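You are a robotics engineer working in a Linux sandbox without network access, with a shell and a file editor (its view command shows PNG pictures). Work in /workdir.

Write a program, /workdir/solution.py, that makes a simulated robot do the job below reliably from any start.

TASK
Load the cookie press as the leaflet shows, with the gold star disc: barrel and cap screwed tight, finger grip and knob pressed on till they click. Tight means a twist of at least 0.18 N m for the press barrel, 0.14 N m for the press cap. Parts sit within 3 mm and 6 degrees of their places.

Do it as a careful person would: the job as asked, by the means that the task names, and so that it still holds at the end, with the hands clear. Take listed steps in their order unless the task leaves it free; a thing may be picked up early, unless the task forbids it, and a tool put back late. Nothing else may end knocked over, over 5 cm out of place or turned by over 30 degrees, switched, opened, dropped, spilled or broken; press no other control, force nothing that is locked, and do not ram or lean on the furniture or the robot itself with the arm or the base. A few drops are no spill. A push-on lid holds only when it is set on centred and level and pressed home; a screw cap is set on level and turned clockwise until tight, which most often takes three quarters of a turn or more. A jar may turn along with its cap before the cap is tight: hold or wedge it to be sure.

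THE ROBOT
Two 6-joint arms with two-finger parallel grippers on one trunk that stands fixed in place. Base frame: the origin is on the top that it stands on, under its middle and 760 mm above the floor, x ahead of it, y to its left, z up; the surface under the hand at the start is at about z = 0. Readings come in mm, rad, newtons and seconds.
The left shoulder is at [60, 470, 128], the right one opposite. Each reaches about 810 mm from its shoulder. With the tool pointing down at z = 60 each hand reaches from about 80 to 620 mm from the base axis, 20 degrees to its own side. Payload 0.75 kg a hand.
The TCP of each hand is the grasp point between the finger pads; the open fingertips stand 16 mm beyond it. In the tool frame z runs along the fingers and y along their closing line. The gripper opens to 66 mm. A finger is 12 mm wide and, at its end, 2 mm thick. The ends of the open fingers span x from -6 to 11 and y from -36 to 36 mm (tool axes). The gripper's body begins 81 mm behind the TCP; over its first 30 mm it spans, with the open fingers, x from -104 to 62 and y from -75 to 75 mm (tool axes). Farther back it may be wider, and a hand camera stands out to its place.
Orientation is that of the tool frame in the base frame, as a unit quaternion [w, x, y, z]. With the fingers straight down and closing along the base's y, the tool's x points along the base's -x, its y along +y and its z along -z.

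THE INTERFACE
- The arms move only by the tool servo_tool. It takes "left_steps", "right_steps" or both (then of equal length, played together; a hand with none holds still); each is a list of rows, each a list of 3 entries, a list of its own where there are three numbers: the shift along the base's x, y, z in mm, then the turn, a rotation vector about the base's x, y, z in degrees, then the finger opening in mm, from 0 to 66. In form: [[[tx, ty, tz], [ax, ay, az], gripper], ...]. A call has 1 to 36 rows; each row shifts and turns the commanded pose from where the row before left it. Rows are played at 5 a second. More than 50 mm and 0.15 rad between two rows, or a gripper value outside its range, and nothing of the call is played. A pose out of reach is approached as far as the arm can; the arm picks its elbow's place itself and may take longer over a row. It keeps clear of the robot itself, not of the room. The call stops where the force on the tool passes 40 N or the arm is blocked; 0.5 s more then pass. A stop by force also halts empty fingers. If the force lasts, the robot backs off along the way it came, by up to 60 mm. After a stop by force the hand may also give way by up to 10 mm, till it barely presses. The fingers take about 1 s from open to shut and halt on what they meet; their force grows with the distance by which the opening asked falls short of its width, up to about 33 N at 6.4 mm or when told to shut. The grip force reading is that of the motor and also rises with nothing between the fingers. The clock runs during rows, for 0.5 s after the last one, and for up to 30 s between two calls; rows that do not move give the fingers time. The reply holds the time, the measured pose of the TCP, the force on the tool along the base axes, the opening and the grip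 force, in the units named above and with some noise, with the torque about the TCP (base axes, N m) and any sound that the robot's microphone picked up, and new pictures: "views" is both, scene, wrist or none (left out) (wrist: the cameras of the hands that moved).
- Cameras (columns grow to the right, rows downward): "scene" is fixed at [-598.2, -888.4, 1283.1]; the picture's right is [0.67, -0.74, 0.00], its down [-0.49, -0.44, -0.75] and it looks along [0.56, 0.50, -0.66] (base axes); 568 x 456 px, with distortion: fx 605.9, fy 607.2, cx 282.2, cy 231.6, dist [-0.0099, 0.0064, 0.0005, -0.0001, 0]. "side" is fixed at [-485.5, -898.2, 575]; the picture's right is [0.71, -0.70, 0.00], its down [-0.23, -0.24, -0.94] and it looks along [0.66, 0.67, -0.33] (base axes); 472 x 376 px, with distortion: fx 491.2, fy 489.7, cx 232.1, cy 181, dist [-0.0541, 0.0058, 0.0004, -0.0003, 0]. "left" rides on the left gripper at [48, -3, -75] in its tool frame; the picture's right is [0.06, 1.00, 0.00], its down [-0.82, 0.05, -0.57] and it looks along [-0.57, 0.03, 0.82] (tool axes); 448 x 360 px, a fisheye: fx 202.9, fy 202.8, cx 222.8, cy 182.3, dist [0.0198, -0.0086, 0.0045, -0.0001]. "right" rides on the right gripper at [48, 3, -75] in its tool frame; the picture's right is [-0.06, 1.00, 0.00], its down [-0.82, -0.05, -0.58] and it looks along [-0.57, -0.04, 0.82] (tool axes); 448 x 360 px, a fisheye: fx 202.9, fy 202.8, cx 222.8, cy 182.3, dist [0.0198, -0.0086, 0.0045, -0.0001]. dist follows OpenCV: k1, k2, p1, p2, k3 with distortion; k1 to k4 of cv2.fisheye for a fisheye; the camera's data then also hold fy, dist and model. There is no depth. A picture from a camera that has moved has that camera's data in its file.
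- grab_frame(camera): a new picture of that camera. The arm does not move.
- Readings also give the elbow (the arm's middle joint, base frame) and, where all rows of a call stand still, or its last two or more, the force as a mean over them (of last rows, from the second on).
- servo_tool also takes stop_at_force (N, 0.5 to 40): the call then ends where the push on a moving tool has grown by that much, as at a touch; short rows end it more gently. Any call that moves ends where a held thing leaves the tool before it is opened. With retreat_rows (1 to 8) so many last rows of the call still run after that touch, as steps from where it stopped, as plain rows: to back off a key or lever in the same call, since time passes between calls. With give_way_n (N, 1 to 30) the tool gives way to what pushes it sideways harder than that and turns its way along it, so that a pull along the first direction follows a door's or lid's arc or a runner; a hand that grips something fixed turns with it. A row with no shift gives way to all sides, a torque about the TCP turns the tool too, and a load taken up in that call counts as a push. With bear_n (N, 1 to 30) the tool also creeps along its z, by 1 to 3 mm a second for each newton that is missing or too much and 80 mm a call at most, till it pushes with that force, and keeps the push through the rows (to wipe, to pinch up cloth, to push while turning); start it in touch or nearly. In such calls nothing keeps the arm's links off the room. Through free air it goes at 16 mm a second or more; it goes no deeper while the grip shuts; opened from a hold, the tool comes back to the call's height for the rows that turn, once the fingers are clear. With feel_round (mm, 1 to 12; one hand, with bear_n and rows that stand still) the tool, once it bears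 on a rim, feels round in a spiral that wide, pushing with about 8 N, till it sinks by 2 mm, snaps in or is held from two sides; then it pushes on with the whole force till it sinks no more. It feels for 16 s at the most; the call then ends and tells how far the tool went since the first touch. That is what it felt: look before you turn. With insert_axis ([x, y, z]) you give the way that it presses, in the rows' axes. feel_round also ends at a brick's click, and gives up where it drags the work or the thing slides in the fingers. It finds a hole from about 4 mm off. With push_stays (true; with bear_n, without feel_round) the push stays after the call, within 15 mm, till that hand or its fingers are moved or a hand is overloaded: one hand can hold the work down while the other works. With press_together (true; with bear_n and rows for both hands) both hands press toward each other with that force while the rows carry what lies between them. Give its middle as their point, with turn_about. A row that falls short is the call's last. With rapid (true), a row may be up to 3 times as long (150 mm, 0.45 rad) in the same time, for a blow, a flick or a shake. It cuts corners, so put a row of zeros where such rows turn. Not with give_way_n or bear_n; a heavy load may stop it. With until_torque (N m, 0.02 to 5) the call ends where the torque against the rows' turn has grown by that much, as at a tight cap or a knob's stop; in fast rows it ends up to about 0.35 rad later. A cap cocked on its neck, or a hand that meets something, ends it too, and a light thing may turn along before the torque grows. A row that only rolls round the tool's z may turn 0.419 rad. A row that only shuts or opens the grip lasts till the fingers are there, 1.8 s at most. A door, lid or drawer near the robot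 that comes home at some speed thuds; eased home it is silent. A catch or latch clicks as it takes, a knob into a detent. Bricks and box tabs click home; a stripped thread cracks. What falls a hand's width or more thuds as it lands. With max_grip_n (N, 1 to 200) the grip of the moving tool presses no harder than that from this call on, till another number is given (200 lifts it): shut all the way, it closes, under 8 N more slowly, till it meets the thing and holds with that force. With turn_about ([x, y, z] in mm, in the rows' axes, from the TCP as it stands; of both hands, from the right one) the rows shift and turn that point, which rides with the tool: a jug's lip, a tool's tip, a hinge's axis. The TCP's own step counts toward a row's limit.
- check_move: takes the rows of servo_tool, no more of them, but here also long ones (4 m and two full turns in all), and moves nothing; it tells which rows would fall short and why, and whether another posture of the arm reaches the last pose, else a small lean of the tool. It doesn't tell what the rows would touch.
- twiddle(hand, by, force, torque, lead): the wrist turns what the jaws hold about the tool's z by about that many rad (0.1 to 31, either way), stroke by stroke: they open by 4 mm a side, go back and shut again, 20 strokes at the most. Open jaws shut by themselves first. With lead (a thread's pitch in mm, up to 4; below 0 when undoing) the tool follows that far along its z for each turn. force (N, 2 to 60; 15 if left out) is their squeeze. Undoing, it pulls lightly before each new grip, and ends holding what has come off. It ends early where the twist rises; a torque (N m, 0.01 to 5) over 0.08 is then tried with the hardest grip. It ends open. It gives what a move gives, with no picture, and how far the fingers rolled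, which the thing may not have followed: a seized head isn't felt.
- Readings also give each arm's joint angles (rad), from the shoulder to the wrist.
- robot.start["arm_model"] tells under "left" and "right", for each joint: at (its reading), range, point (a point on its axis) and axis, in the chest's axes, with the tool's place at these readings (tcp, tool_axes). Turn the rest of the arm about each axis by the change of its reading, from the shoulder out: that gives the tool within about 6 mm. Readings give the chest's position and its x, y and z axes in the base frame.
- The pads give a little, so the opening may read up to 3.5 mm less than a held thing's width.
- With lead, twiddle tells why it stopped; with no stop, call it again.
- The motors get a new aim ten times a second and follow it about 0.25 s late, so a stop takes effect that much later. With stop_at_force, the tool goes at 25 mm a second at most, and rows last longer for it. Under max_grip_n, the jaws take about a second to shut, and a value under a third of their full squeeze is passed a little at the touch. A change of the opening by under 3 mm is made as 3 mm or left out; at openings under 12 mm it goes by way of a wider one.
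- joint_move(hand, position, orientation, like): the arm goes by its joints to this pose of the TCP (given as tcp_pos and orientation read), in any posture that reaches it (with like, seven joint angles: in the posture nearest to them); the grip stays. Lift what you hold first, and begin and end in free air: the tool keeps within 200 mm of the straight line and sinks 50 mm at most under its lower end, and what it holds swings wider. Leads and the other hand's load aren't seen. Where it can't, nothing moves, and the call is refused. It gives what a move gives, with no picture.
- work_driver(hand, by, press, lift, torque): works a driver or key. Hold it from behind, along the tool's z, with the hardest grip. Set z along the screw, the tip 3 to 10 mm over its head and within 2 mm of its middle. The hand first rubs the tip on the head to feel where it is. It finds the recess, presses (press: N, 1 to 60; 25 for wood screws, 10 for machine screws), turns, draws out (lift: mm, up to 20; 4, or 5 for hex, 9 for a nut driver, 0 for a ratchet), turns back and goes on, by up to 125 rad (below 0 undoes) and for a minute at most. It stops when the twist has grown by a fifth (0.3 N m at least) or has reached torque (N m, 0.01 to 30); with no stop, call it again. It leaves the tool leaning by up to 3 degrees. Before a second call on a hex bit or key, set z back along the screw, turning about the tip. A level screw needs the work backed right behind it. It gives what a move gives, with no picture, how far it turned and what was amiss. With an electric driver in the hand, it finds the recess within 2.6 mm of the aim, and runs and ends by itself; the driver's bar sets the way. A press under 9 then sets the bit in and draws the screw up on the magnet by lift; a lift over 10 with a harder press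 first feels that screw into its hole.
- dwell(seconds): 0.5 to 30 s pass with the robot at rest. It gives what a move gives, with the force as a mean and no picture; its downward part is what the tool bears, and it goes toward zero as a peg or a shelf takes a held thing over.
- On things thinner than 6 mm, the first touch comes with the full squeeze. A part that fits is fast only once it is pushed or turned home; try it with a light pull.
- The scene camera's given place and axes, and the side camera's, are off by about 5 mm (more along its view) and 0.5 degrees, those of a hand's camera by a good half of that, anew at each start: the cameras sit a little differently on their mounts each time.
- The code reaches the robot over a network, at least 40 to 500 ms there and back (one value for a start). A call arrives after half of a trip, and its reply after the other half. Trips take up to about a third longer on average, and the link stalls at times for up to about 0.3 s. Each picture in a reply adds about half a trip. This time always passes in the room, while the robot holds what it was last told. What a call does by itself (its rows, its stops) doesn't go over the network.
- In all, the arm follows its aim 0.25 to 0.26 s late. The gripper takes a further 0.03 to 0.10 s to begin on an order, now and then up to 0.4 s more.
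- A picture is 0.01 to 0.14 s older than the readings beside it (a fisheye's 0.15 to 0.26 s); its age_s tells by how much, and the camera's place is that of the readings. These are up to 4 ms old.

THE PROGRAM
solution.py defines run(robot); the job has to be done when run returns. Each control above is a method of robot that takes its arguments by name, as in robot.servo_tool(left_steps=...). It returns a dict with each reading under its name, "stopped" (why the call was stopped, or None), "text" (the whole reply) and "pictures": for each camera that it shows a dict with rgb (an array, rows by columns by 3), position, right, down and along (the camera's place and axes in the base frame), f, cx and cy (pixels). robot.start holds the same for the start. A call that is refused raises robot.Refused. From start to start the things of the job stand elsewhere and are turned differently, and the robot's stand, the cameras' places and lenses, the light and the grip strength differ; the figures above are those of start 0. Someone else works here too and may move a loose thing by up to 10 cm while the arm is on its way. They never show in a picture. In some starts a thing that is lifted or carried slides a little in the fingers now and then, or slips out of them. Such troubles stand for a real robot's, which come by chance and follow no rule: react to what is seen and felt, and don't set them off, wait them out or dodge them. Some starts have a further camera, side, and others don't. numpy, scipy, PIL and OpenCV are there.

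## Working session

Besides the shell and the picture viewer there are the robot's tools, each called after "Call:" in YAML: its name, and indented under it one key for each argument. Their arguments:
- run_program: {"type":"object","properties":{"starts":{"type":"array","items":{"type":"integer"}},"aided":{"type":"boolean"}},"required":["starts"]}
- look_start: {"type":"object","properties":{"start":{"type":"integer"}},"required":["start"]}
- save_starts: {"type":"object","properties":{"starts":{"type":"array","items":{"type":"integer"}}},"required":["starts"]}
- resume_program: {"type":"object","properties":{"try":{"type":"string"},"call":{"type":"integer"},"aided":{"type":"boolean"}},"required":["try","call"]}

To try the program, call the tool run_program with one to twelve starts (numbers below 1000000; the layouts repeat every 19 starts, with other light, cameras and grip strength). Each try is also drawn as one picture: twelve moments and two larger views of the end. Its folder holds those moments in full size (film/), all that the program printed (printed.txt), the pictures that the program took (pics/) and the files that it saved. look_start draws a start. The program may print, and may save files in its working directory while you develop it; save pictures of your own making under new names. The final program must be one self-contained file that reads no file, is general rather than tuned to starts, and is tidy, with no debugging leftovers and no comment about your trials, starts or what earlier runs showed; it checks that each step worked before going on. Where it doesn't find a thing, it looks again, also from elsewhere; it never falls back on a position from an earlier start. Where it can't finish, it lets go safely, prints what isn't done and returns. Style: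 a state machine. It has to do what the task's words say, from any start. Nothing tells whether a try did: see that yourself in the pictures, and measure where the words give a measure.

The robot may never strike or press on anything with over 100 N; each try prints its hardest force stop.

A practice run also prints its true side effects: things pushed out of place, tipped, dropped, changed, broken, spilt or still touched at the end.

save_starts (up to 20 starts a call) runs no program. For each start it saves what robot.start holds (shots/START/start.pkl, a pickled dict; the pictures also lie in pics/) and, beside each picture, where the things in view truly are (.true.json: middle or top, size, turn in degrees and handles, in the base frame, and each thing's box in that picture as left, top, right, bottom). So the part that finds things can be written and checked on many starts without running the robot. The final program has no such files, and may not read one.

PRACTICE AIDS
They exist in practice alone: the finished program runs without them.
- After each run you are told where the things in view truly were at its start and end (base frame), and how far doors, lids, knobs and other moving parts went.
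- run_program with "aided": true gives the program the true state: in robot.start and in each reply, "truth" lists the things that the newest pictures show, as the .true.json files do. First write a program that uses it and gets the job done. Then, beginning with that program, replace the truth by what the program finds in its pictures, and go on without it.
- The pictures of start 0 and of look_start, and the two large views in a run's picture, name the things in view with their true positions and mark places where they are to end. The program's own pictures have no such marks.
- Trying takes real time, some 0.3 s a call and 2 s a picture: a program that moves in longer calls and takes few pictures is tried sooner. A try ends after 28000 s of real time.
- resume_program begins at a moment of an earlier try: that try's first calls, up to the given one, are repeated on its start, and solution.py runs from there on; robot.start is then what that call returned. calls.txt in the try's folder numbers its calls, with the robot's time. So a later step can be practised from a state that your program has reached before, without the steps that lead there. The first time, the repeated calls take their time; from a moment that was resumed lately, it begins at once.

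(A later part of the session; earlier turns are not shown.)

Call:
run_program:
  starts: [114,116,117,118,122,123,125,126,127,129,136,137]
  aided: true

```text
start 114: the program ran to its end; ended at 1580 s after 853 calls; force stops 0; side effects: none; picture: runs/031_start114/film.png
truly, at the start (base frame, mm): cookie press foot middle [212.0, 17.0, 26.0], turned -97.0 degrees; star disc middle [161.0, 125.0, 21.0], turned -97.0 degrees; dough log middle [288.0, 209.0, 51.0], turned -97.0 degrees; press plunger middle [276.0, -117.0, 66.0], turned -97.0 degrees; press barrel middle [307.0, 121.0, 70.0], turned -97.0 degrees; press cap middle [149.0, -85.0, 26.0], turned -97.0 degrees; finger grip middle [317.0, 4.0, 18.0], turned -97.0 degrees; plunger knob middle [226.0, -191.0, 28.0], turned -97.0 degrees; bottle stopper middle [402.0, 380.0, 305.0], turned 15.0 degrees; glass water bottle middle [402.0, 380.0, 153.0], turned 15.0 degrees; baking board middle [232.0, 15.0, 10.0], turned -97.0 degrees; clover disc middle [172.0, 214.0, 21.0], turned -97.0 degrees; glass globe vase middle [568.0, 325.0, 122.0], turned -5.0 degrees; beach stone middle [620.0, 366.0, 152.0], turned -174.0 degrees; orange half middle [260.0, -350.0, 28.0], turned -5.0 degrees; beach stone middle [654.0, 336.0, 139.0], turned -103.0 degrees
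truly, at the end (base frame, mm): cookie press foot middle [214.0, 28.0, 26.0], turned -163.0 degrees; star disc middle [215.0, 29.0, 25.0], turned 159.0 degrees; dough log middle [214.0, 27.0, 65.0], turned -128.0 degrees; press plunger middle [214.0, 28.0, 158.0], turned -102.0 degrees; press barrel middle [214.0, 28.0, 83.0], turned -26.0 degrees; press cap middle [214.0, 28.0, 143.0], turned -171.0 degrees; finger grip middle [214.0, 28.0, 151.0], turned -57.0 degrees; plunger knob middle [214.0, 28.0, 216.0], turned -171.0 degrees; orange half middle [253.0, -419.0, 28.0], turned -5.0 degrees; orange half middle [317.0, -390.0, 28.0], turned -5.0 degrees; orange half middle [260.0, -350.0, 28.0], turned -5.0 degrees; fruit plate middle [276.0, -386.0, 11.0], turned -5.0 degrees; cup of rice middle [271.0, -557.0, 26.0], turned -5.0 degrees; clover disc middle [173.0, 214.0, 21.0], turned -97.0 degrees; baking board middle [232.0, 14.0, 10.0], turned -97.0 degrees; glass water bottle middle [402.0, 380.0, 153.0], turned 15.0 degrees
truly, parts that move: wire bail turns from 0 (shut) to 115 (open) degrees: 0 at the start, 0 to 0 on the way, 0 at the end
75 INJECT barrel [296 118 57]
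78 Setback: the barrel fell out of the fingers.
245 INJECT dough [281 204 61]
248 Setback: the dough fell out of the fingers.
345 INJECT plunger [264 -122 105]
348 Setback: the plunger fell out of the fingers.
439 INJECT cap [140 -89 175]
441 Setback: the cap fell out of the fingers.
755 Setback: the knob isn't where it was.

start 116: the program ran to its end; ended at 1202 s after 781 calls; force stops 0; side effects: none; picture: runs/031_start116/film.png
truly, at the start (base frame, mm): cookie press foot middle [221.0, 48.0, 26.0], turned -86.0 degrees; star disc middle [148.0, 143.0, 21.0], turned -86.0 degrees; dough log middle [256.0, 251.0, 51.0], turned -86.0 degrees; press plunger middle [309.0, -71.0, 66.0], turned -86.0 degrees; press barrel middle [292.0, 168.0, 70.0], turned -86.0 degrees; press cap middle [179.0, -66.0, 26.0], turned -86.0 degrees; finger grip middle [325.0, 55.0, 18.0], turned -86.0 degrees; plunger knob middle [275.0, -154.0, 28.0], turned -86.0 degrees; bottle stopper middle [354.0, 441.0, 305.0], turned 23.0 degrees; wire bail middle [354.0, 441.0, 299.0], turned to 0.1 degrees (shut 0.0, open 115.0); baking board middle [240.0, 49.0, 10.0], turned -86.0 degrees; glass water bottle middle [354.0, 441.0, 153.0], turned 23.0 degrees; beach stone middle [485.0, 348.0, 145.0], turned 161.0 degrees; beach stone middle [495.0, 408.0, 162.0], turned 48.0 degrees; beach stone middle [522.0, 363.0, 162.0], turned 111.0 degrees; beach stone middle [506.0, 353.0, 115.0], turned -161.0 degrees
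truly, at the end (base frame, mm): cookie press foot middle [219.0, 60.0, 26.0], turned -122.0 degrees; dough log middle [219.0, 62.0, 65.0], turned -108.0 degrees; press plunger middle [218.0, 60.0, 158.0], turned -97.0 degrees; press barrel middle [219.0, 60.0, 83.0], turned 2.0 degrees; press cap middle [219.0, 60.0, 143.0], turned 132.0 degrees; finger grip middle [219.0, 60.0, 151.0], turned 94.0 degrees; plunger knob middle [218.0, 60.0, 216.0], turned -111.0 degrees; orange half middle [304.0, -370.0, 28.0], turned 2.0 degrees; orange half middle [302.0, -300.0, 28.0], turned 2.0 degrees; orange half middle [364.0, -333.0, 28.0], turned 2.0 degrees; fruit plate middle [323.0, -334.0, 11.0], turned 2.0 degrees; cup of rice middle [339.0, -504.0, 26.0], turned 2.0 degrees; wire bail middle [354.0, 441.0, 299.0], turned to 0.1 degrees (shut 0.0, open 115.0); bottle stopper middle [354.0, 441.0, 305.0], turned 23.0 degrees; clover disc middle [142.0, 232.0, 21.0], turned -86.0 degrees; walnut middle [301.0, -634.0, 23.0], turned -148.0 degrees
truly, parts that move: wire bail turns from 0 (shut) to 115 (open) degrees: 0.1 at the start, 0.1 to 0.1 on the way, 0.1 at the end
80 INJECT barrel [290 166 55]
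83 Setback: the barrel fell out of the fingers.
354 INJECT cap [179 -49 148]
357 Setback: the cap fell out of the fingers.
376 Setback: the cap isn't where it was.
546 INJECT finger grip [324 51 71]
549 Setback: the finger grip fell out of the fingers.
684 INJECT knob [270 -162 66]
687 Setback: the knob fell out of the fingers.

start 117: the program ran to its end; ended at 1975 s after 1003 calls; force stops 0; side effects: none; picture: runs/031_start117/film.png
truly, at the start (base frame, mm): cookie press foot middle [188.0, 47.0, 26.0], turned -85.0 degrees; star disc middle [116.0, 141.0, 21.0], turned -85.0 degrees; dough log middle [222.0, 250.0, 51.0], turned -85.0 degrees; press plunger middle [278.0, -72.0, 66.0], turned -85.0 degrees; press barrel middle [259.0, 168.0, 70.0], turned -85.0 degrees; press cap middle [147.0, -67.0, 26.0], turned -85.0 degrees; finger grip middle [293.0, 55.0, 18.0], turned -85.0 degrees; plunger knob middle [244.0, -155.0, 28.0], turned -85.0 degrees; bottle stopper middle [308.0, 406.0, 305.0], turned 24.0 degrees; wire bail middle [308.0, 406.0, 299.0], turned to 0.0 degrees (shut 0.0, open 115.0); orange half middle [350.0, -368.0, 28.0], turned 4.0 degrees; cup of rice middle [332.0, -540.0, 26.0], turned 4.0 degrees; orange half middle [292.0, -407.0, 28.0], turned 4.0 degrees; cream jug middle [498.0, -618.0, 73.0], turned -156.0 degrees; fruit plate middle [310.0, -371.0, 11.0], turned 4.0 degrees; orange half middle [287.0, -338.0, 28.0], turned 4.0 degrees
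truly, at the end (base frame, mm): cookie press foot middle [184.0, 43.0, 26.0], turned -142.0 degrees; star disc middle [185.0, 43.0, 25.0], turned 169.0 degrees; dough log middle [183.0, 45.0, 65.0], turned 78.0 degrees; press plunger middle [184.0, 43.0, 158.0], turned -122.0 degrees; press barrel middle [184.0, 43.0, 83.0], turned -7.0 degrees; press cap middle [184.0, 43.0, 143.0], turned 31.0 degrees; finger grip middle [184.0, 43.0, 151.0], turned -86.0 degrees; plunger knob middle [60.0, -25.0, 15.0], turned -40.0 degrees; orange half middle [292.0, -407.0, 28.0], turned 4.0 degrees; orange half middle [287.0, -338.0, 28.0], turned 4.0 degrees; orange half middle [350.0, -368.0, 28.0], turned 4.0 degrees; fruit plate middle [310.0, -371.0, 11.0], turned 4.0 degrees; wire bail middle [308.0, 406.0, 299.0], turned to 0.0 degrees (shut 0.0, open 115.0); bottle stopper middle [308.0, 406.0, 305.0], turned 24.0 degrees; cup of rice middle [332.0, -540.0, 26.0], turned 4.0 degrees; clover disc middle [91.0, 233.0, 19.0], turned -77.0 degrees
truly, parts that move: wire bail turns from 0 (shut) to 115 (open) degrees: 0 at the start, 0 to 0 on the way, 0 at the end
75 INJECT barrel [256 165 54]
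78 Setback: the barrel fell out of the fingers.
234 INJECT dough [222 246 114]
237 Setback: the dough fell out of the fingers.
554 INJECT finger grip [255 44 247]
557 Setback: the finger grip fell out of the fingers.
577 Setback: the left hand finds no free way.
809 INJECT knob [231 -127 188]
812 Setback: the knob fell out of the fingers.
830 Setback: the knob is out of reach.
844 Setback: the knob isn't where it seemed to be.
860 Setback: the knob isn't where it seemed to be.
877 Setback: the knob is out of reach.
891 Setback: the knob isn't where it seemed to be.
907 Setback: the knob isn't where it seemed to be.
925 Setback: the knob is out of reach.
938 Setback: the knob isn't where it seemed to be.
953 Setback: the knob isn't where it seemed to be.
968 Setback: the knob isn't where it seemed to be.
983 Setback: the knob isn't where it seemed to be.
998 Setback: the knob isn't where it seemed to be.
1003 Not done: the knob isn't fitted.

start 118: the program ran to its end; ended at 1668 s after 1007 calls; force stops 0; side effects: swing bottle tipped; swing bottle was pushed out of place; picture: runs/031_start118/film.png
truly, at the start (base frame, mm): cookie press foot middle [202.0, 104.0, 26.0], turned -89.0 degrees; star disc middle [136.0, 203.0, 21.0], turned -89.0 degrees; dough log middle [250.0, 305.0, 51.0], turned -89.0 degrees; press plunger middle [283.0, -20.0, 66.0], turned -89.0 degrees; press barrel middle [281.0, 220.0, 70.0], turned -89.0 degrees; press cap middle [153.0, -7.0, 26.0], turned -89.0 degrees; finger grip middle [307.0, 105.0, 18.0], turned -89.0 degrees; plunger knob middle [244.0, -101.0, 28.0], turned -89.0 degrees; bottle stopper middle [346.0, 463.0, 305.0], turned 21.0 degrees; wire bail middle [346.0, 463.0, 299.0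], turned to 0.0 degrees (shut 0.0, open 115.0); cream jug middle [473.0, -570.0, 73.0], turned -159.0 degrees; cup of rice middle [312.0, -482.0, 26.0], turned 1.0 degrees; beach stone middle [486.0, 427.0, 162.0], turned 46.0 degrees; glass water bottle middle [346.0, 463.0, 153.0], turned 21.0 degrees; beach stone middle [512.0, 381.0, 162.0], turned 110.0 degrees; beach stone middle [485.0, 473.0, 160.0], turned -150.0 degrees
truly, at the end (base frame, mm): cookie press foot middle [191.0, 123.0, 26.0], turned -155.0 degrees; star disc middle [191.0, 123.0, 25.0], turned 155.0 degrees; dough log middle [191.0, 126.0, 65.0], turned -117.0 degrees; press plunger middle [191.0, 123.0, 158.0], turned -106.0 degrees; press barrel middle [191.0, 123.0, 83.0], turned 18.0 degrees; press cap middle [191.0, 123.0, 143.0], turned 31.0 degrees; finger grip middle [191.0, 123.0, 151.0], turned -45.0 degrees; plunger knob middle [191.0, 124.0, 216.0], turned 58.0 degrees; orange half middle [280.0, -347.0, 28.0], turned 1.0 degrees; cup of rice middle [312.0, -482.0, 26.0], turned 1.0 degrees; orange half middle [341.0, -312.0, 28.0], turned 1.0 degrees; fruit plate middle [300.0, -312.0, 11.0], turned 1.0 degrees; orange half middle [280.0, -277.0, 28.0], turned 1.0 degrees; clover disc middle [135.0, 293.0, 21.0], turned -89.0 degrees; walnut middle [272.0, -612.0, 23.0], turned -149.0 degrees; walnut middle [308.0, -632.0, 23.0], turned 91.0 degrees
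truly, parts that move: wire bail turns from 0 (shut) to 115 (open) degrees: 0 at the start, 0 to 0 on the way, 0 at the end
77 INJECT barrel [278 223 49]
80 Setback: the barrel fell out of the fingers.
295 INJECT dough [248 307 97]
298 Setback: the dough fell out of the fingers.
571 INJECT finger grip [262 107 247]
574 Setback: the finger grip fell out of the fingers.
690 INJECT knob [243 -99 188]
692 Setback: the knob fell out of the fingers.

start 122: the program ran to its end; ended at 1241 s after 837 calls; force stops 0; side effects: press dough was dropped, not set down; press plunger was dropped, not set down; picture: runs/031_start122/film.png
truly, at the start (base frame, mm): cookie press foot middle [188.0, 112.0, 26.0], turned -79.0 degrees; star disc middle [105.0, 198.0, 21.0], turned -79.0 degrees; dough log middle [199.0, 318.0, 51.0], turned -79.0 degrees; press plunger middle [290.0, 5.0, 66.0], turned -79.0 degrees; press barrel middle [245.0, 240.0, 70.0], turned -79.0 degrees; press cap middle [160.0, -5.0, 26.0], turned -79.0 degrees; finger grip middle [291.0, 132.0, 18.0], turned -79.0 degrees; plunger knob middle [266.0, -82.0, 28.0], turned -79.0 degrees; beach stone middle [391.0, 498.0, 163.0], turned -161.0 degrees; beach stone middle [422.0, 484.0, 162.0], turned 54.0 degrees; beach stone middle [415.0, 529.0, 160.0], turned -143.0 degrees; beach stone middle [453.0, 442.0, 162.0], turned 118.0 degrees; glass water bottle middle [287.0, 570.0, 135.0], turned -22.0 degrees; beach stone middle [456.0, 472.0, 145.0], turned -97.0 degrees; beach stone middle [441.0, 518.0, 129.0], turned 123.0 degrees; wire bail middle [347.0, 656.0, 238.0], turned to 0.0 degrees (shut 0.0, open 115.0)
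truly, at the end (base frame, mm): cookie press foot middle [185.0, 134.0, 26.0], turned -116.0 degrees; dough log middle [184.0, 136.0, 65.0], turned -113.0 degrees; press plunger middle [185.0, 135.0, 158.0], turned -97.0 degrees; press barrel middle [185.0, 134.0, 83.0], turned 22.0 degrees; press cap middle [185.0, 134.0, 143.0], turned 56.0 degrees; finger grip middle [185.0, 134.0, 151.0], turned 123.0 degrees; plunger knob middle [185.0, 135.0, 216.0], turned -80.0 degrees; cup of rice middle [376.0, -441.0, 26.0], turned 9.0 degrees; orange half middle [326.0, -312.0, 28.0], turned 9.0 degrees; orange half middle [315.0, -243.0, 28.0], turned 9.0 degrees; fruit plate middle [341.0, -274.0, 11.0], turned 9.0 degrees; orange half middle [381.0, -268.0, 28.0], turned 9.0 degrees; walnut middle [354.0, -575.0, 23.0], turned -141.0 degrees; nut bowl middle [369.0, -594.0, 21.0], turned 9.0 degrees; walnut middle [393.0, -590.0, 23.0], turned 99.0 degrees; walnut middle [360.0, -616.0, 23.0], turned -21.0 degrees
truly, parts that move: wire bail turns from 0 (shut) to 115 (open) degrees: 0 at the start, 0 to 0 on the way, 0 at the end
75 INJECT barrel [242 241 73]
78 Setback: the barrel fell out of the fingers.
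239 INJECT dough [198 317 134]
242 Setback: the dough fell out of the fingers.
333 INJECT plunger [290 4 148]
335 Setback: the plunger fell out of the fingers.
562 INJECT finger grip [290 132 144]
565 Setback: the finger grip fell out of the fingers.

start 123: the program ran to its end; ended at 1349 s after 849 calls; force stops 0; side effects: none; picture: runs/031_start123/film.png
truly, at the start (base frame, mm): cookie press foot middle [223.0, 71.0, 26.0], turned -92.0 degrees; star disc middle [161.0, 173.0, 21.0], turned -92.0 degrees; dough log middle [279.0, 270.0, 51.0], turned -92.0 degrees; press plunger middle [300.0, -56.0, 66.0], turned -92.0 degrees; press barrel middle [306.0, 184.0, 70.0], turned -92.0 degrees; press cap middle [170.0, -37.0, 26.0], turned -92.0 degrees; finger grip middle [328.0, 68.0, 18.0], turned -92.0 degrees; plunger knob middle [258.0, -135.0, 28.0], turned -92.0 degrees; wire bail middle [367.0, 416.0, 299.0], turned to 0.1 degrees (shut 0.0, open 115.0); bottle stopper middle [367.0, 416.0, 305.0], turned 22.0 degrees; glass water bottle middle [367.0, 416.0, 153.0], turned 22.0 degrees; baking board middle [243.0, 71.0, 10.0], turned -92.0 degrees; beach stone middle [508.0, 382.0, 162.0], turned 47.0 degrees; beach stone middle [534.0, 337.0, 162.0], turned 111.0 degrees; beach stone middle [540.0, 367.0, 145.0], turned -104.0 degrees; clover disc middle [164.0, 263.0, 21.0], turned -92.0 degrees
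truly, at the end (base frame, mm): cookie press foot middle [213.0, 92.0, 26.0], turned -134.0 degrees; star disc middle [213.0, 92.0, 25.0], turned -169.0 degrees; dough log middle [213.0, 93.0, 65.0], turned -100.0 degrees; press plunger middle [213.0, 93.0, 158.0], turned 177.0 degrees; press barrel middle [213.0, 92.0, 83.0], turned 0.0 degrees; press cap middle [213.0, 92.0, 143.0], turned 58.0 degrees; finger grip middle [213.0, 92.0, 151.0], turned 95.0 degrees; plunger knob middle [213.0, 93.0, 216.0], turned -103.0 degrees; orange half middle [314.0, -395.0, 28.0], turned 2.0 degrees; wire bail middle [367.0, 416.0, 299.0], turned to 0.1 degrees (shut 0.0, open 115.0); bottle stopper middle [367.0, 416.0, 305.0], turned 22.0 degrees; orange half middle [312.0, -325.0, 28.0], turned 2.0 degrees; fruit plate middle [333.0, -360.0, 11.0], turned 2.0 degrees; orange half middle [374.0, -359.0, 28.0], turned 2.0 degrees; cup of rice middle [348.0, -529.0, 26.0], turned 2.0 degrees; clover disc middle [164.0, 263.0, 21.0], turned -92.0 degrees
truly, parts that move: wire bail turns from 0 (shut) to 115 (open) degrees: 0.1 at the start, 0.1 to 0.1 on the way, 0.1 at the end
74 INJECT barrel [299 184 60]
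77 Setback: the barrel fell out of the fingers.
238 INJECT dough [275 268 66]
241 Setback: the dough fell out of the fingers.
336 INJECT plunger [290 -56 70]
339 Setback: the plunger fell out of the fingers.
539 INJECT cap [165 -40 186]
541 Setback: the cap fell out of the fingers.

start 125: the program ran to its end; ended at 1502 s after 771 calls; force stops 0; side effects: none; picture: runs/031_start125/film.png
truly, at the start (base frame, mm): cookie press foot middle [190.0, 114.0, 26.0], turned -93.0 degrees; star disc middle [129.0, 217.0, 21.0], turned -93.0 degrees; dough log middle [249.0, 311.0, 51.0], turned -93.0 degrees; press plunger middle [263.0, -15.0, 66.0], turned -93.0 degrees; press barrel middle [275.0, 225.0, 70.0], turned -93.0 degrees; press cap middle [134.0, 6.0, 26.0], turned -93.0 degrees; finger grip middle [294.0, 109.0, 18.0], turned -93.0 degrees; plunger knob middle [220.0, -93.0, 28.0], turned -93.0 degrees; bottle stopper middle [347.0, 466.0, 305.0], turned 18.0 degrees; wire bail middle [347.0, 466.0, 299.0], turned to 0.0 degrees (shut 0.0, open 115.0); glass water bottle middle [347.0, 466.0, 153.0], turned 18.0 degrees; baking board middle [210.0, 113.0, 10.0], turned -93.0 degrees; beach stone middle [555.0, 370.0, 156.0], turned 70.0 degrees; glass globe vase middle [516.0, 421.0, 122.0], turned -2.0 degrees; orange half middle [247.0, -271.0, 28.0], turned -2.0 degrees; beach stone middle [566.0, 464.0, 152.0], turned -171.0 degrees
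truly, at the end (base frame, mm): cookie press foot middle [185.0, 131.0, 26.0], turned -161.0 degrees; dough log middle [185.0, 131.0, 65.0], turned -127.0 degrees; press plunger middle [186.0, 130.0, 158.0], turned -122.0 degrees; press barrel middle [185.0, 131.0, 83.0], turned -26.0 degrees; press cap middle [185.0, 131.0, 143.0], turned 7.0 degrees; finger grip middle [185.0, 131.0, 151.0], turned -72.0 degrees; plunger knob middle [186.0, 130.0, 216.0], turned -100.0 degrees; orange half middle [245.0, -340.0, 28.0], turned -2.0 degrees; cup of rice middle [270.0, -477.0, 26.0], turned -2.0 degrees; orange half middle [307.0, -308.0, 28.0], turned -2.0 degrees; fruit plate middle [266.0, -306.0, 11.0], turned -2.0 degrees; orange half middle [247.0, -271.0, 28.0], turned -2.0 degrees; clover disc middle [134.0, 306.0, 21.0], turned -93.0 degrees; cream jug middle [427.0, -572.0, 73.0], turned -162.0 degrees; walnut middle [224.0, -604.0, 23.0], turned -152.0 degrees; glass water bottle middle [347.0, 466.0, 153.0], turned 18.0 degrees
truly, parts that move: wire bail turns from 0 (shut) to 115 (open) degrees: 0 at the start, 0 to 0 on the way, 0 at the end
189 INJECT dough [257 310 61]
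192 Setback: the dough fell out of the fingers.
287 INJECT plunger [271 -16 147]
290 Setback: the plunger fell out of the fingers.
382 Setback: the left arm stopped in row 10 (left hand): the held thing left the tool; the commanded pose is now the measured one.
524 Setback: the finger grip isn't where it was.
553 INJECT finger grip [287 185 91]
556 Setback: the finger grip fell out of the fingers.
664 INJECT knob [225 -92 179]
667 Setback: the knob fell out of the fingers.

start 126: the program ran to its end; ended at 1649 s after 990 calls; force stops 0; side effects: none; picture: runs/031_start126/film.png
truly, at the start (base frame, mm): cookie press foot middle [200.0, 79.0, 26.0], turned -87.0 degrees; star disc middle [129.0, 175.0, 21.0], turned -87.0 degrees; dough log middle [238.0, 281.0, 51.0], turned -87.0 degrees; press plunger middle [287.0, -41.0, 66.0], turned -87.0 degrees; press barrel middle [273.0, 198.0, 70.0], turned -87.0 degrees; press cap middle [157.0, -34.0, 26.0], turned -87.0 degrees; finger grip middle [305.0, 85.0, 18.0], turned -87.0 degrees; plunger knob middle [252.0, -123.0, 28.0], turned -87.0 degrees; wire bail middle [349.0, 454.0, 299.0], turned to 0.0 degrees (shut 0.0, open 115.0); bottle stopper middle [349.0, 454.0, 305.0], turned 20.0 degrees; cream jug middle [458.0, -581.0, 73.0], turned -160.0 degrees; glass water bottle middle [349.0, 454.0, 153.0], turned 20.0 degrees; cup of rice middle [298.0, -490.0, 26.0], turned 0.0 degrees; orange half middle [330.0, -320.0, 28.0], turned 0.0 degrees; orange half middle [269.0, -355.0, 28.0], turned 0.0 degrees; beach stone middle [488.0, 461.0, 160.0], turned -151.0 degrees
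truly, at the end (base frame, mm): cookie press foot middle [198.0, 101.0, 26.0], turned -131.0 degrees; star disc middle [198.0, 100.0, 25.0], turned 177.0 degrees; dough log middle [196.0, 104.0, 65.0], turned -157.0 degrees; press plunger middle [198.0, 102.0, 158.0], turned -119.0 degrees; press barrel middle [198.0, 101.0, 83.0], turned 40.0 degrees; press cap middle [198.0, 101.0, 143.0], turned 34.0 degrees; finger grip middle [198.0, 101.0, 151.0], turned 93.0 degrees; plunger knob middle [198.0, 102.0, 216.0], turned -99.0 degrees; orange half middle [269.0, -355.0, 28.0], turned 0.0 degrees; cup of rice middle [298.0, -490.0, 26.0], turned 0.0 degrees; orange half middle [330.0, -320.0, 28.0], turned 0.0 degrees; orange half middle [269.0, -285.0, 28.0], turned 0.0 degrees; fruit plate middle [289.0, -320.0, 11.0], turned 0.0 degrees; bottle stopper middle [349.0, 454.0, 305.0], turned 20.0 degrees; wire bail middle [349.0, 454.0, 299.0], turned to 0.0 degrees (shut 0.0, open 115.0); clover disc middle [96.0, 228.0, 13.0], turned -76.0 degrees
truly, parts that move: wire bail turns from 0 (shut) to 115 (open) degrees: 0 at the start, 0 to 0 on the way, 0 at the end
80 INJECT barrel [257 171 75]
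83 Setback: the barrel fell out of the fingers.
251 INJECT dough [237 250 176]
254 Setback: the dough fell out of the fingers.
366 Setback: the dough isn't where it was.
724 INJECT finger grip [311 86 148]
727 Setback: the finger grip fell out of the fingers.
844 INJECT knob [261 -125 138]
846 Setback: the knob fell out of the fingers.

start 127: the program ran to its end; ended at 1552 s after 873 calls; force stops 0; side effects: none; picture: runs/031_start127/film.png
truly, at the start (base frame, mm): cookie press foot middle [212.0, 99.0, 26.0], turned -84.0 degrees; star disc middle [137.0, 191.0, 21.0], turned -84.0 degrees; dough log middle [241.0, 303.0, 51.0], turned -84.0 degrees; press plunger middle [304.0, -18.0, 66.0], turned -84.0 degrees; press barrel middle [280.0, 221.0, 70.0], turned -84.0 degrees; press cap middle [173.0, -16.0, 26.0], turned -84.0 degrees; finger grip middle [316.0, 109.0, 18.0], turned -84.0 degrees; plunger knob middle [272.0, -101.0, 28.0], turned -84.0 degrees; wire bail middle [315.0, 466.0, 299.0], turned to 0.0 degrees (shut 0.0, open 115.0); bottle stopper middle [315.0, 466.0, 305.0], turned 27.0 degrees; beach stone middle [459.0, 446.0, 162.0], turned 53.0 degrees; beach stone middle [453.0, 491.0, 160.0], turned -144.0 degrees; beach stone middle [489.0, 403.0, 162.0], turned 116.0 degrees; beach stone middle [492.0, 433.0, 145.0], turned -99.0 degrees; glass water bottle middle [315.0, 466.0, 153.0], turned 27.0 degrees; beach stone middle [536.0, 403.0, 156.0], turned 79.0 degrees
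truly, at the end (base frame, mm): cookie press foot middle [203.0, 104.0, 26.0], turned -165.0 degrees; star disc middle [202.0, 104.0, 25.0], turned 158.0 degrees; dough log middle [202.0, 104.0, 65.0], turned 132.0 degrees; press plunger middle [202.0, 103.0, 158.0], turned -119.0 degrees; press barrel middle [203.0, 104.0, 83.0], turned -31.0 degrees; press cap middle [203.0, 104.0, 143.0], turned 17.0 degrees; finger grip middle [203.0, 104.0, 151.0], turned -58.0 degrees; plunger knob middle [202.0, 103.0, 216.0], turned -110.0 degrees; orange half middle [339.0, -347.0, 28.0], turned 7.0 degrees; cup of rice middle [386.0, -477.0, 26.0], turned 7.0 degrees; orange half middle [331.0, -277.0, 28.0], turned 7.0 degrees; fruit plate middle [355.0, -310.0, 11.0], turned 7.0 degrees; orange half middle [395.0, -305.0, 28.0], turned 7.0 degrees; clover disc middle [128.0, 281.0, 21.0], turned -84.0 degrees; glass water bottle middle [315.0, 466.0, 153.0], turned 27.0 degrees; walnut middle [360.0, -610.0, 23.0], turned -143.0 degrees
truly, parts that move: wire bail turns from 0 (shut) to 115 (open) degrees: 0 at the start, 0 to 0 on the way, 0 at the end
54 Setback: the barrel isn't where it was.
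89 INJECT barrel [284 219 64]
92 Setback: the barrel fell out of the fingers.
249 INJECT dough [247 298 166]
252 Setback: the dough fell out of the fingers.
359 Setback: the dough isn't where it was.
769 INJECT knob [274 -102 153]
771 Setback: the knob fell out of the fingers.

start 129: the program ran to its end; ended at 1893 s after 873 calls; force stops 0; side effects: none; picture: runs/031_start129/film.png
truly, at the start (base frame, mm): cookie press foot middle [240.0, 93.0, 26.0], turned -99.0 degrees; star disc middle [192.0, 202.0, 21.0], turned -99.0 degrees; dough log middle [322.0, 282.0, 51.0], turned -99.0 degrees; press plunger middle [299.0, -43.0, 66.0], turned -99.0 degrees; press barrel middle [338.0, 194.0, 70.0], turned -99.0 degrees; press cap middle [173.0, -8.0, 26.0], turned -99.0 degrees; finger grip middle [344.0, 76.0, 18.0], turned -99.0 degrees; plunger knob middle [247.0, -116.0, 28.0], turned -99.0 degrees; cream jug middle [416.0, -583.0, 73.0], turned -168.0 degrees; cup of rice middle [269.0, -472.0, 26.0], turned -8.0 degrees; glass water bottle middle [440.0, 458.0, 153.0], turned 12.0 degrees; orange half middle [322.0, -308.0, 28.0], turned -8.0 degrees; orange half middle [257.0, -334.0, 28.0], turned -8.0 degrees; juice glass middle [547.0, -298.0, 54.0], turned -98.0 degrees; clover disc middle [206.0, 291.0, 21.0], turned -99.0 degrees; walnut middle [243.0, -620.0, 23.0], turned 82.0 degrees
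truly, at the end (base frame, mm): cookie press foot middle [232.0, 103.0, 26.0], turned -161.0 degrees; star disc middle [232.0, 103.0, 25.0], turned 173.0 degrees; dough log middle [231.0, 104.0, 65.0], turned -115.0 degrees; press plunger middle [232.0, 104.0, 158.0], turned -116.0 degrees; press barrel middle [232.0, 103.0, 83.0], turned -14.0 degrees; press cap middle [232.0, 103.0, 143.0], turned 49.0 degrees; finger grip middle [232.0, 103.0, 151.0], turned -45.0 degrees; plunger knob middle [99.0, -254.0, 15.0], turned -55.0 degrees; cup of rice middle [269.0, -472.0, 26.0], turned -8.0 degrees; orange half middle [257.0, -334.0, 28.0], turned -8.0 degrees; orange half middle [322.0, -308.0, 28.0], turned -8.0 degrees; fruit plate middle [282.0, -302.0, 11.0], turned -8.0 degrees; orange half middle [266.0, -265.0, 28.0], turned -7.0 degrees; wire bail middle [440.0, 458.0, 299.0], turned to 0.0 degrees (shut 0.0, open 115.0); bottle stopper middle [440.0, 458.0, 305.0], turned 12.0 degrees; clover disc middle [207.0, 291.0, 21.0], turned -99.0 degrees
truly, parts that move: wire bail turns from 0 (shut) to 115 (open) degrees: 0 at the start, 0 to 0 on the way, 0 at the end
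272 INJECT plunger [299 -41 117]
275 Setback: the plunger fell out of the fingers.
362 INJECT cap [173 -5 177]
365 Setback: the cap fell out of the fingers.
516 Setback: the finger grip isn't where it was.
548 INJECT finger grip [347 131 243]
551 Setback: the finger grip fell out of the fingers.
665 INJECT knob [242 -70 162]
668 Setback: the knob fell out of the fingers.
683 Setback: the knob isn't where it seemed to be.
700 Setback: the knob isn't where it seemed to be.
721 Setback: the knob isn't where it was.
738 Setback: the knob isn't where it seemed to be.
752 Setback: the knob isn't where it seemed to be.
766 Setback: the knob isn't where it seemed to be.
780 Setback: the knob isn't where it seemed to be.
794 Setback: the knob isn't where it seemed to be.
808 Setback: the knob isn't where it seemed to be.
822 Setback: the knob isn't where it seemed to be.
836 Setback: the knob isn't where it seemed to be.
855 Setback: the knob isn't where it was.
869 Setback: the knob isn't where it seemed to be.
873 Not done: the knob isn't fitted.

start 136: the program ran to its end; ended at 1429 s after 860 calls; force stops 0; side effects: press plunger was dropped, not set down; press dough was dropped, not set down; picture: runs/031_start136/film.png
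truly, at the start (base frame, mm): cookie press foot middle [188.0, 47.0, 26.0], turned -85.0 degrees; star disc middle [116.0, 141.0, 21.0], turned -85.0 degrees; dough log middle [222.0, 250.0, 51.0], turned -85.0 degrees; press plunger middle [278.0, -72.0, 66.0], turned -85.0 degrees; press barrel middle [259.0, 168.0, 70.0], turned -85.0 degrees; press cap middle [147.0, -67.0, 26.0], turned -85.0 degrees; finger grip middle [293.0, 55.0, 18.0], turned -85.0 degrees; plunger knob middle [244.0, -155.0, 28.0], turned -85.0 degrees; bottle stopper middle [308.0, 406.0, 305.0], turned 24.0 degrees; wire bail middle [308.0, 406.0, 299.0], turned to 0.0 degrees (shut 0.0, open 115.0); orange half middle [350.0, -368.0, 28.0], turned 4.0 degrees; cup of rice middle [332.0, -540.0, 26.0], turned 4.0 degrees; orange half middle [292.0, -407.0, 28.0], turned 4.0 degrees; cream jug middle [498.0, -618.0, 73.0], turned -156.0 degrees; fruit plate middle [310.0, -371.0, 11.0], turned 4.0 degrees; orange half middle [287.0, -338.0, 28.0], turned 4.0 degrees
truly, at the end (base frame, mm): cookie press foot middle [188.0, 57.0, 26.0], turned -141.0 degrees; star disc middle [187.0, 57.0, 25.0], turned 170.0 degrees; dough log middle [185.0, 58.0, 65.0], turned 82.0 degrees; press plunger middle [187.0, 57.0, 158.0], turned -98.0 degrees; press barrel middle [188.0, 57.0, 83.0], turned -35.0 degrees; press cap middle [188.0, 57.0, 143.0], turned 35.0 degrees; finger grip middle [188.0, 57.0, 151.0], turned -57.0 degrees; plunger knob middle [187.0, 57.0, 216.0], turned -121.0 degrees; orange half middle [292.0, -407.0, 28.0], turned 4.0 degrees; orange half middle [287.0, -338.0, 28.0], turned 4.0 degrees; orange half middle [350.0, -368.0, 28.0], turned 4.0 degrees; fruit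 plate middle [310.0, -371.0, 11.0], turned 4.0 degrees; wire bail middle [308.0, 406.0, 299.0], turned to 0.0 degrees (shut 0.0, open 115.0); bottle stopper middle [308.0, 406.0, 305.0], turned 24.0 degrees; cup of rice middle [332.0, -540.0, 26.0], turned 4.0 degrees; clover disc middle [109.0, 231.0, 21.0], turned -85.0 degrees
truly, parts that move: wire bail turns from 0 (shut) to 115 (open) degrees: 0 at the start, 0 to 0 on the way, 0 at the end
72 INJECT barrel [258 164 52]
75 Setback: the barrel fell out of the fingers.
226 INJECT dough [218 210 175]
229 Setback: the dough fell out of the fingers.
420 INJECT plunger [280 -79 159]
422 Setback: the plunger fell out of the fingers.
662 INJECT finger grip [290 49 216]
665 Setback: the finger grip fell out of the fingers.

start 137: the program ran to its end; ended at 1833 s after 957 calls; force stops 0; side effects: none; picture: runs/031_start137/film.png
truly, at the start (base frame, mm): cookie press foot middle [202.0, 104.0, 26.0], turned -89.0 degrees; star disc middle [136.0, 203.0, 21.0], turned -89.0 degrees; dough log middle [250.0, 305.0, 51.0], turned -89.0 degrees; press plunger middle [283.0, -20.0, 66.0], turned -89.0 degrees; press barrel middle [281.0, 220.0, 70.0], turned -89.0 degrees; press cap middle [153.0, -7.0, 26.0], turned -89.0 degrees; finger grip middle [307.0, 105.0, 18.0], turned -89.0 degrees; plunger knob middle [244.0, -101.0, 28.0], turned -89.0 degrees; bottle stopper middle [345.0, 463.0, 305.0], turned 21.0 degrees; wire bail middle [345.0, 463.0, 299.0], turned to 0.1 degrees (shut 0.0, open 115.0); cream jug middle [473.0, -570.0, 73.0], turned -159.0 degrees; cup of rice middle [312.0, -482.0, 26.0], turned 1.0 degrees; beach stone middle [486.0, 427.0, 162.0], turned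 46.0 degrees; beach stone middle [485.0, 473.0, 160.0], turned -150.0 degrees; glass water bottle middle [345.0, 463.0, 153.0], turned 21.0 degrees; beach stone middle [512.0, 381.0, 162.0], turned 110.0 degrees
truly, at the end (base frame, mm): cookie press foot middle [199.0, 114.0, 26.0], turned -142.0 degrees; star disc middle [200.0, 114.0, 25.0], turned 169.0 degrees; dough log middle [198.0, 114.0, 65.0], turned 62.0 degrees; press plunger middle [199.0, 114.0, 158.0], turned -94.0 degrees; press barrel middle [199.0, 114.0, 83.0], turned -9.0 degrees; press cap middle [199.0, 114.0, 143.0], turned 43.0 degrees; finger grip middle [199.0, 114.0, 151.0], turned 106.0 degrees; plunger knob middle [199.0, 114.0, 216.0], turned -138.0 degrees; orange half middle [280.0, -347.0, 28.0], turned 1.0 degrees; cup of rice middle [312.0, -482.0, 26.0], turned 1.0 degrees; wire bail middle [345.0, 463.0, 299.0], turned to 0.1 degrees (shut 0.0, open 115.0); bottle stopper middle [345.0, 463.0, 305.0], turned 21.0 degrees; orange half middle [341.0, -312.0, 28.0], turned 1.0 degrees; fruit plate middle [300.0, -312.0, 11.0], turned 1.0 degrees; orange half middle [280.0, -277.0, 28.0], turned 1.0 degrees; clover disc middle [135.0, 293.0, 21.0], turned -89.0 degrees
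truly, parts that move: wire bail turns from 0 (shut) to 115 (open) degrees: 0.1 at the start, 0.1 to 0.1 on the way, 0.1 at the end
73 INJECT barrel [280 225 58]
76 Setback: the barrel fell out of the fingers.
234 INJECT dough [247 308 75]
237 Setback: the dough fell out of the fingers.
421 INJECT cap [153 -4 124]
424 Setback: the cap fell out of the fingers.
661 INJECT knob [245 -97 122]
664 Setback: the knob fell out of the fingers.
```

```bash
cd /workdir; cat build.sh; wc -l src/*.py; ls runs | tail -15; awk 'length>120{print FILENAME": "FNR}' src/*.py
```

```text
#!/bin/bash
cd /workdir
if [ -z "$1" ]; then cat src/*.py > solution.py; else cat src/*.py dev/hook.py dev/$1.py > solution.py; if [ -z "$2" ]; then echo "RESUME = None" >> solution.py; else echo "RESUME = '$2'" >> solution.py; fi; fi
python3 -m py_compile solution.py && wc -l solution.py
  134 src/a_geometry.py
  175 src/b_shapes.py
  100 src/c_picture.py
  271 src/d_arm.py
  314 src/e_world.py
  178 src/f_search.py
  321 src/g_plan.py
  527 src/h_job.py
 2020 total
030_start147
030_start148
030_start149
031_start114
031_start116
031_start117
031_start118
031_start122
031_start123
031_start125
031_start126
031_start127
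031_start129
031_start136
031_start137
```

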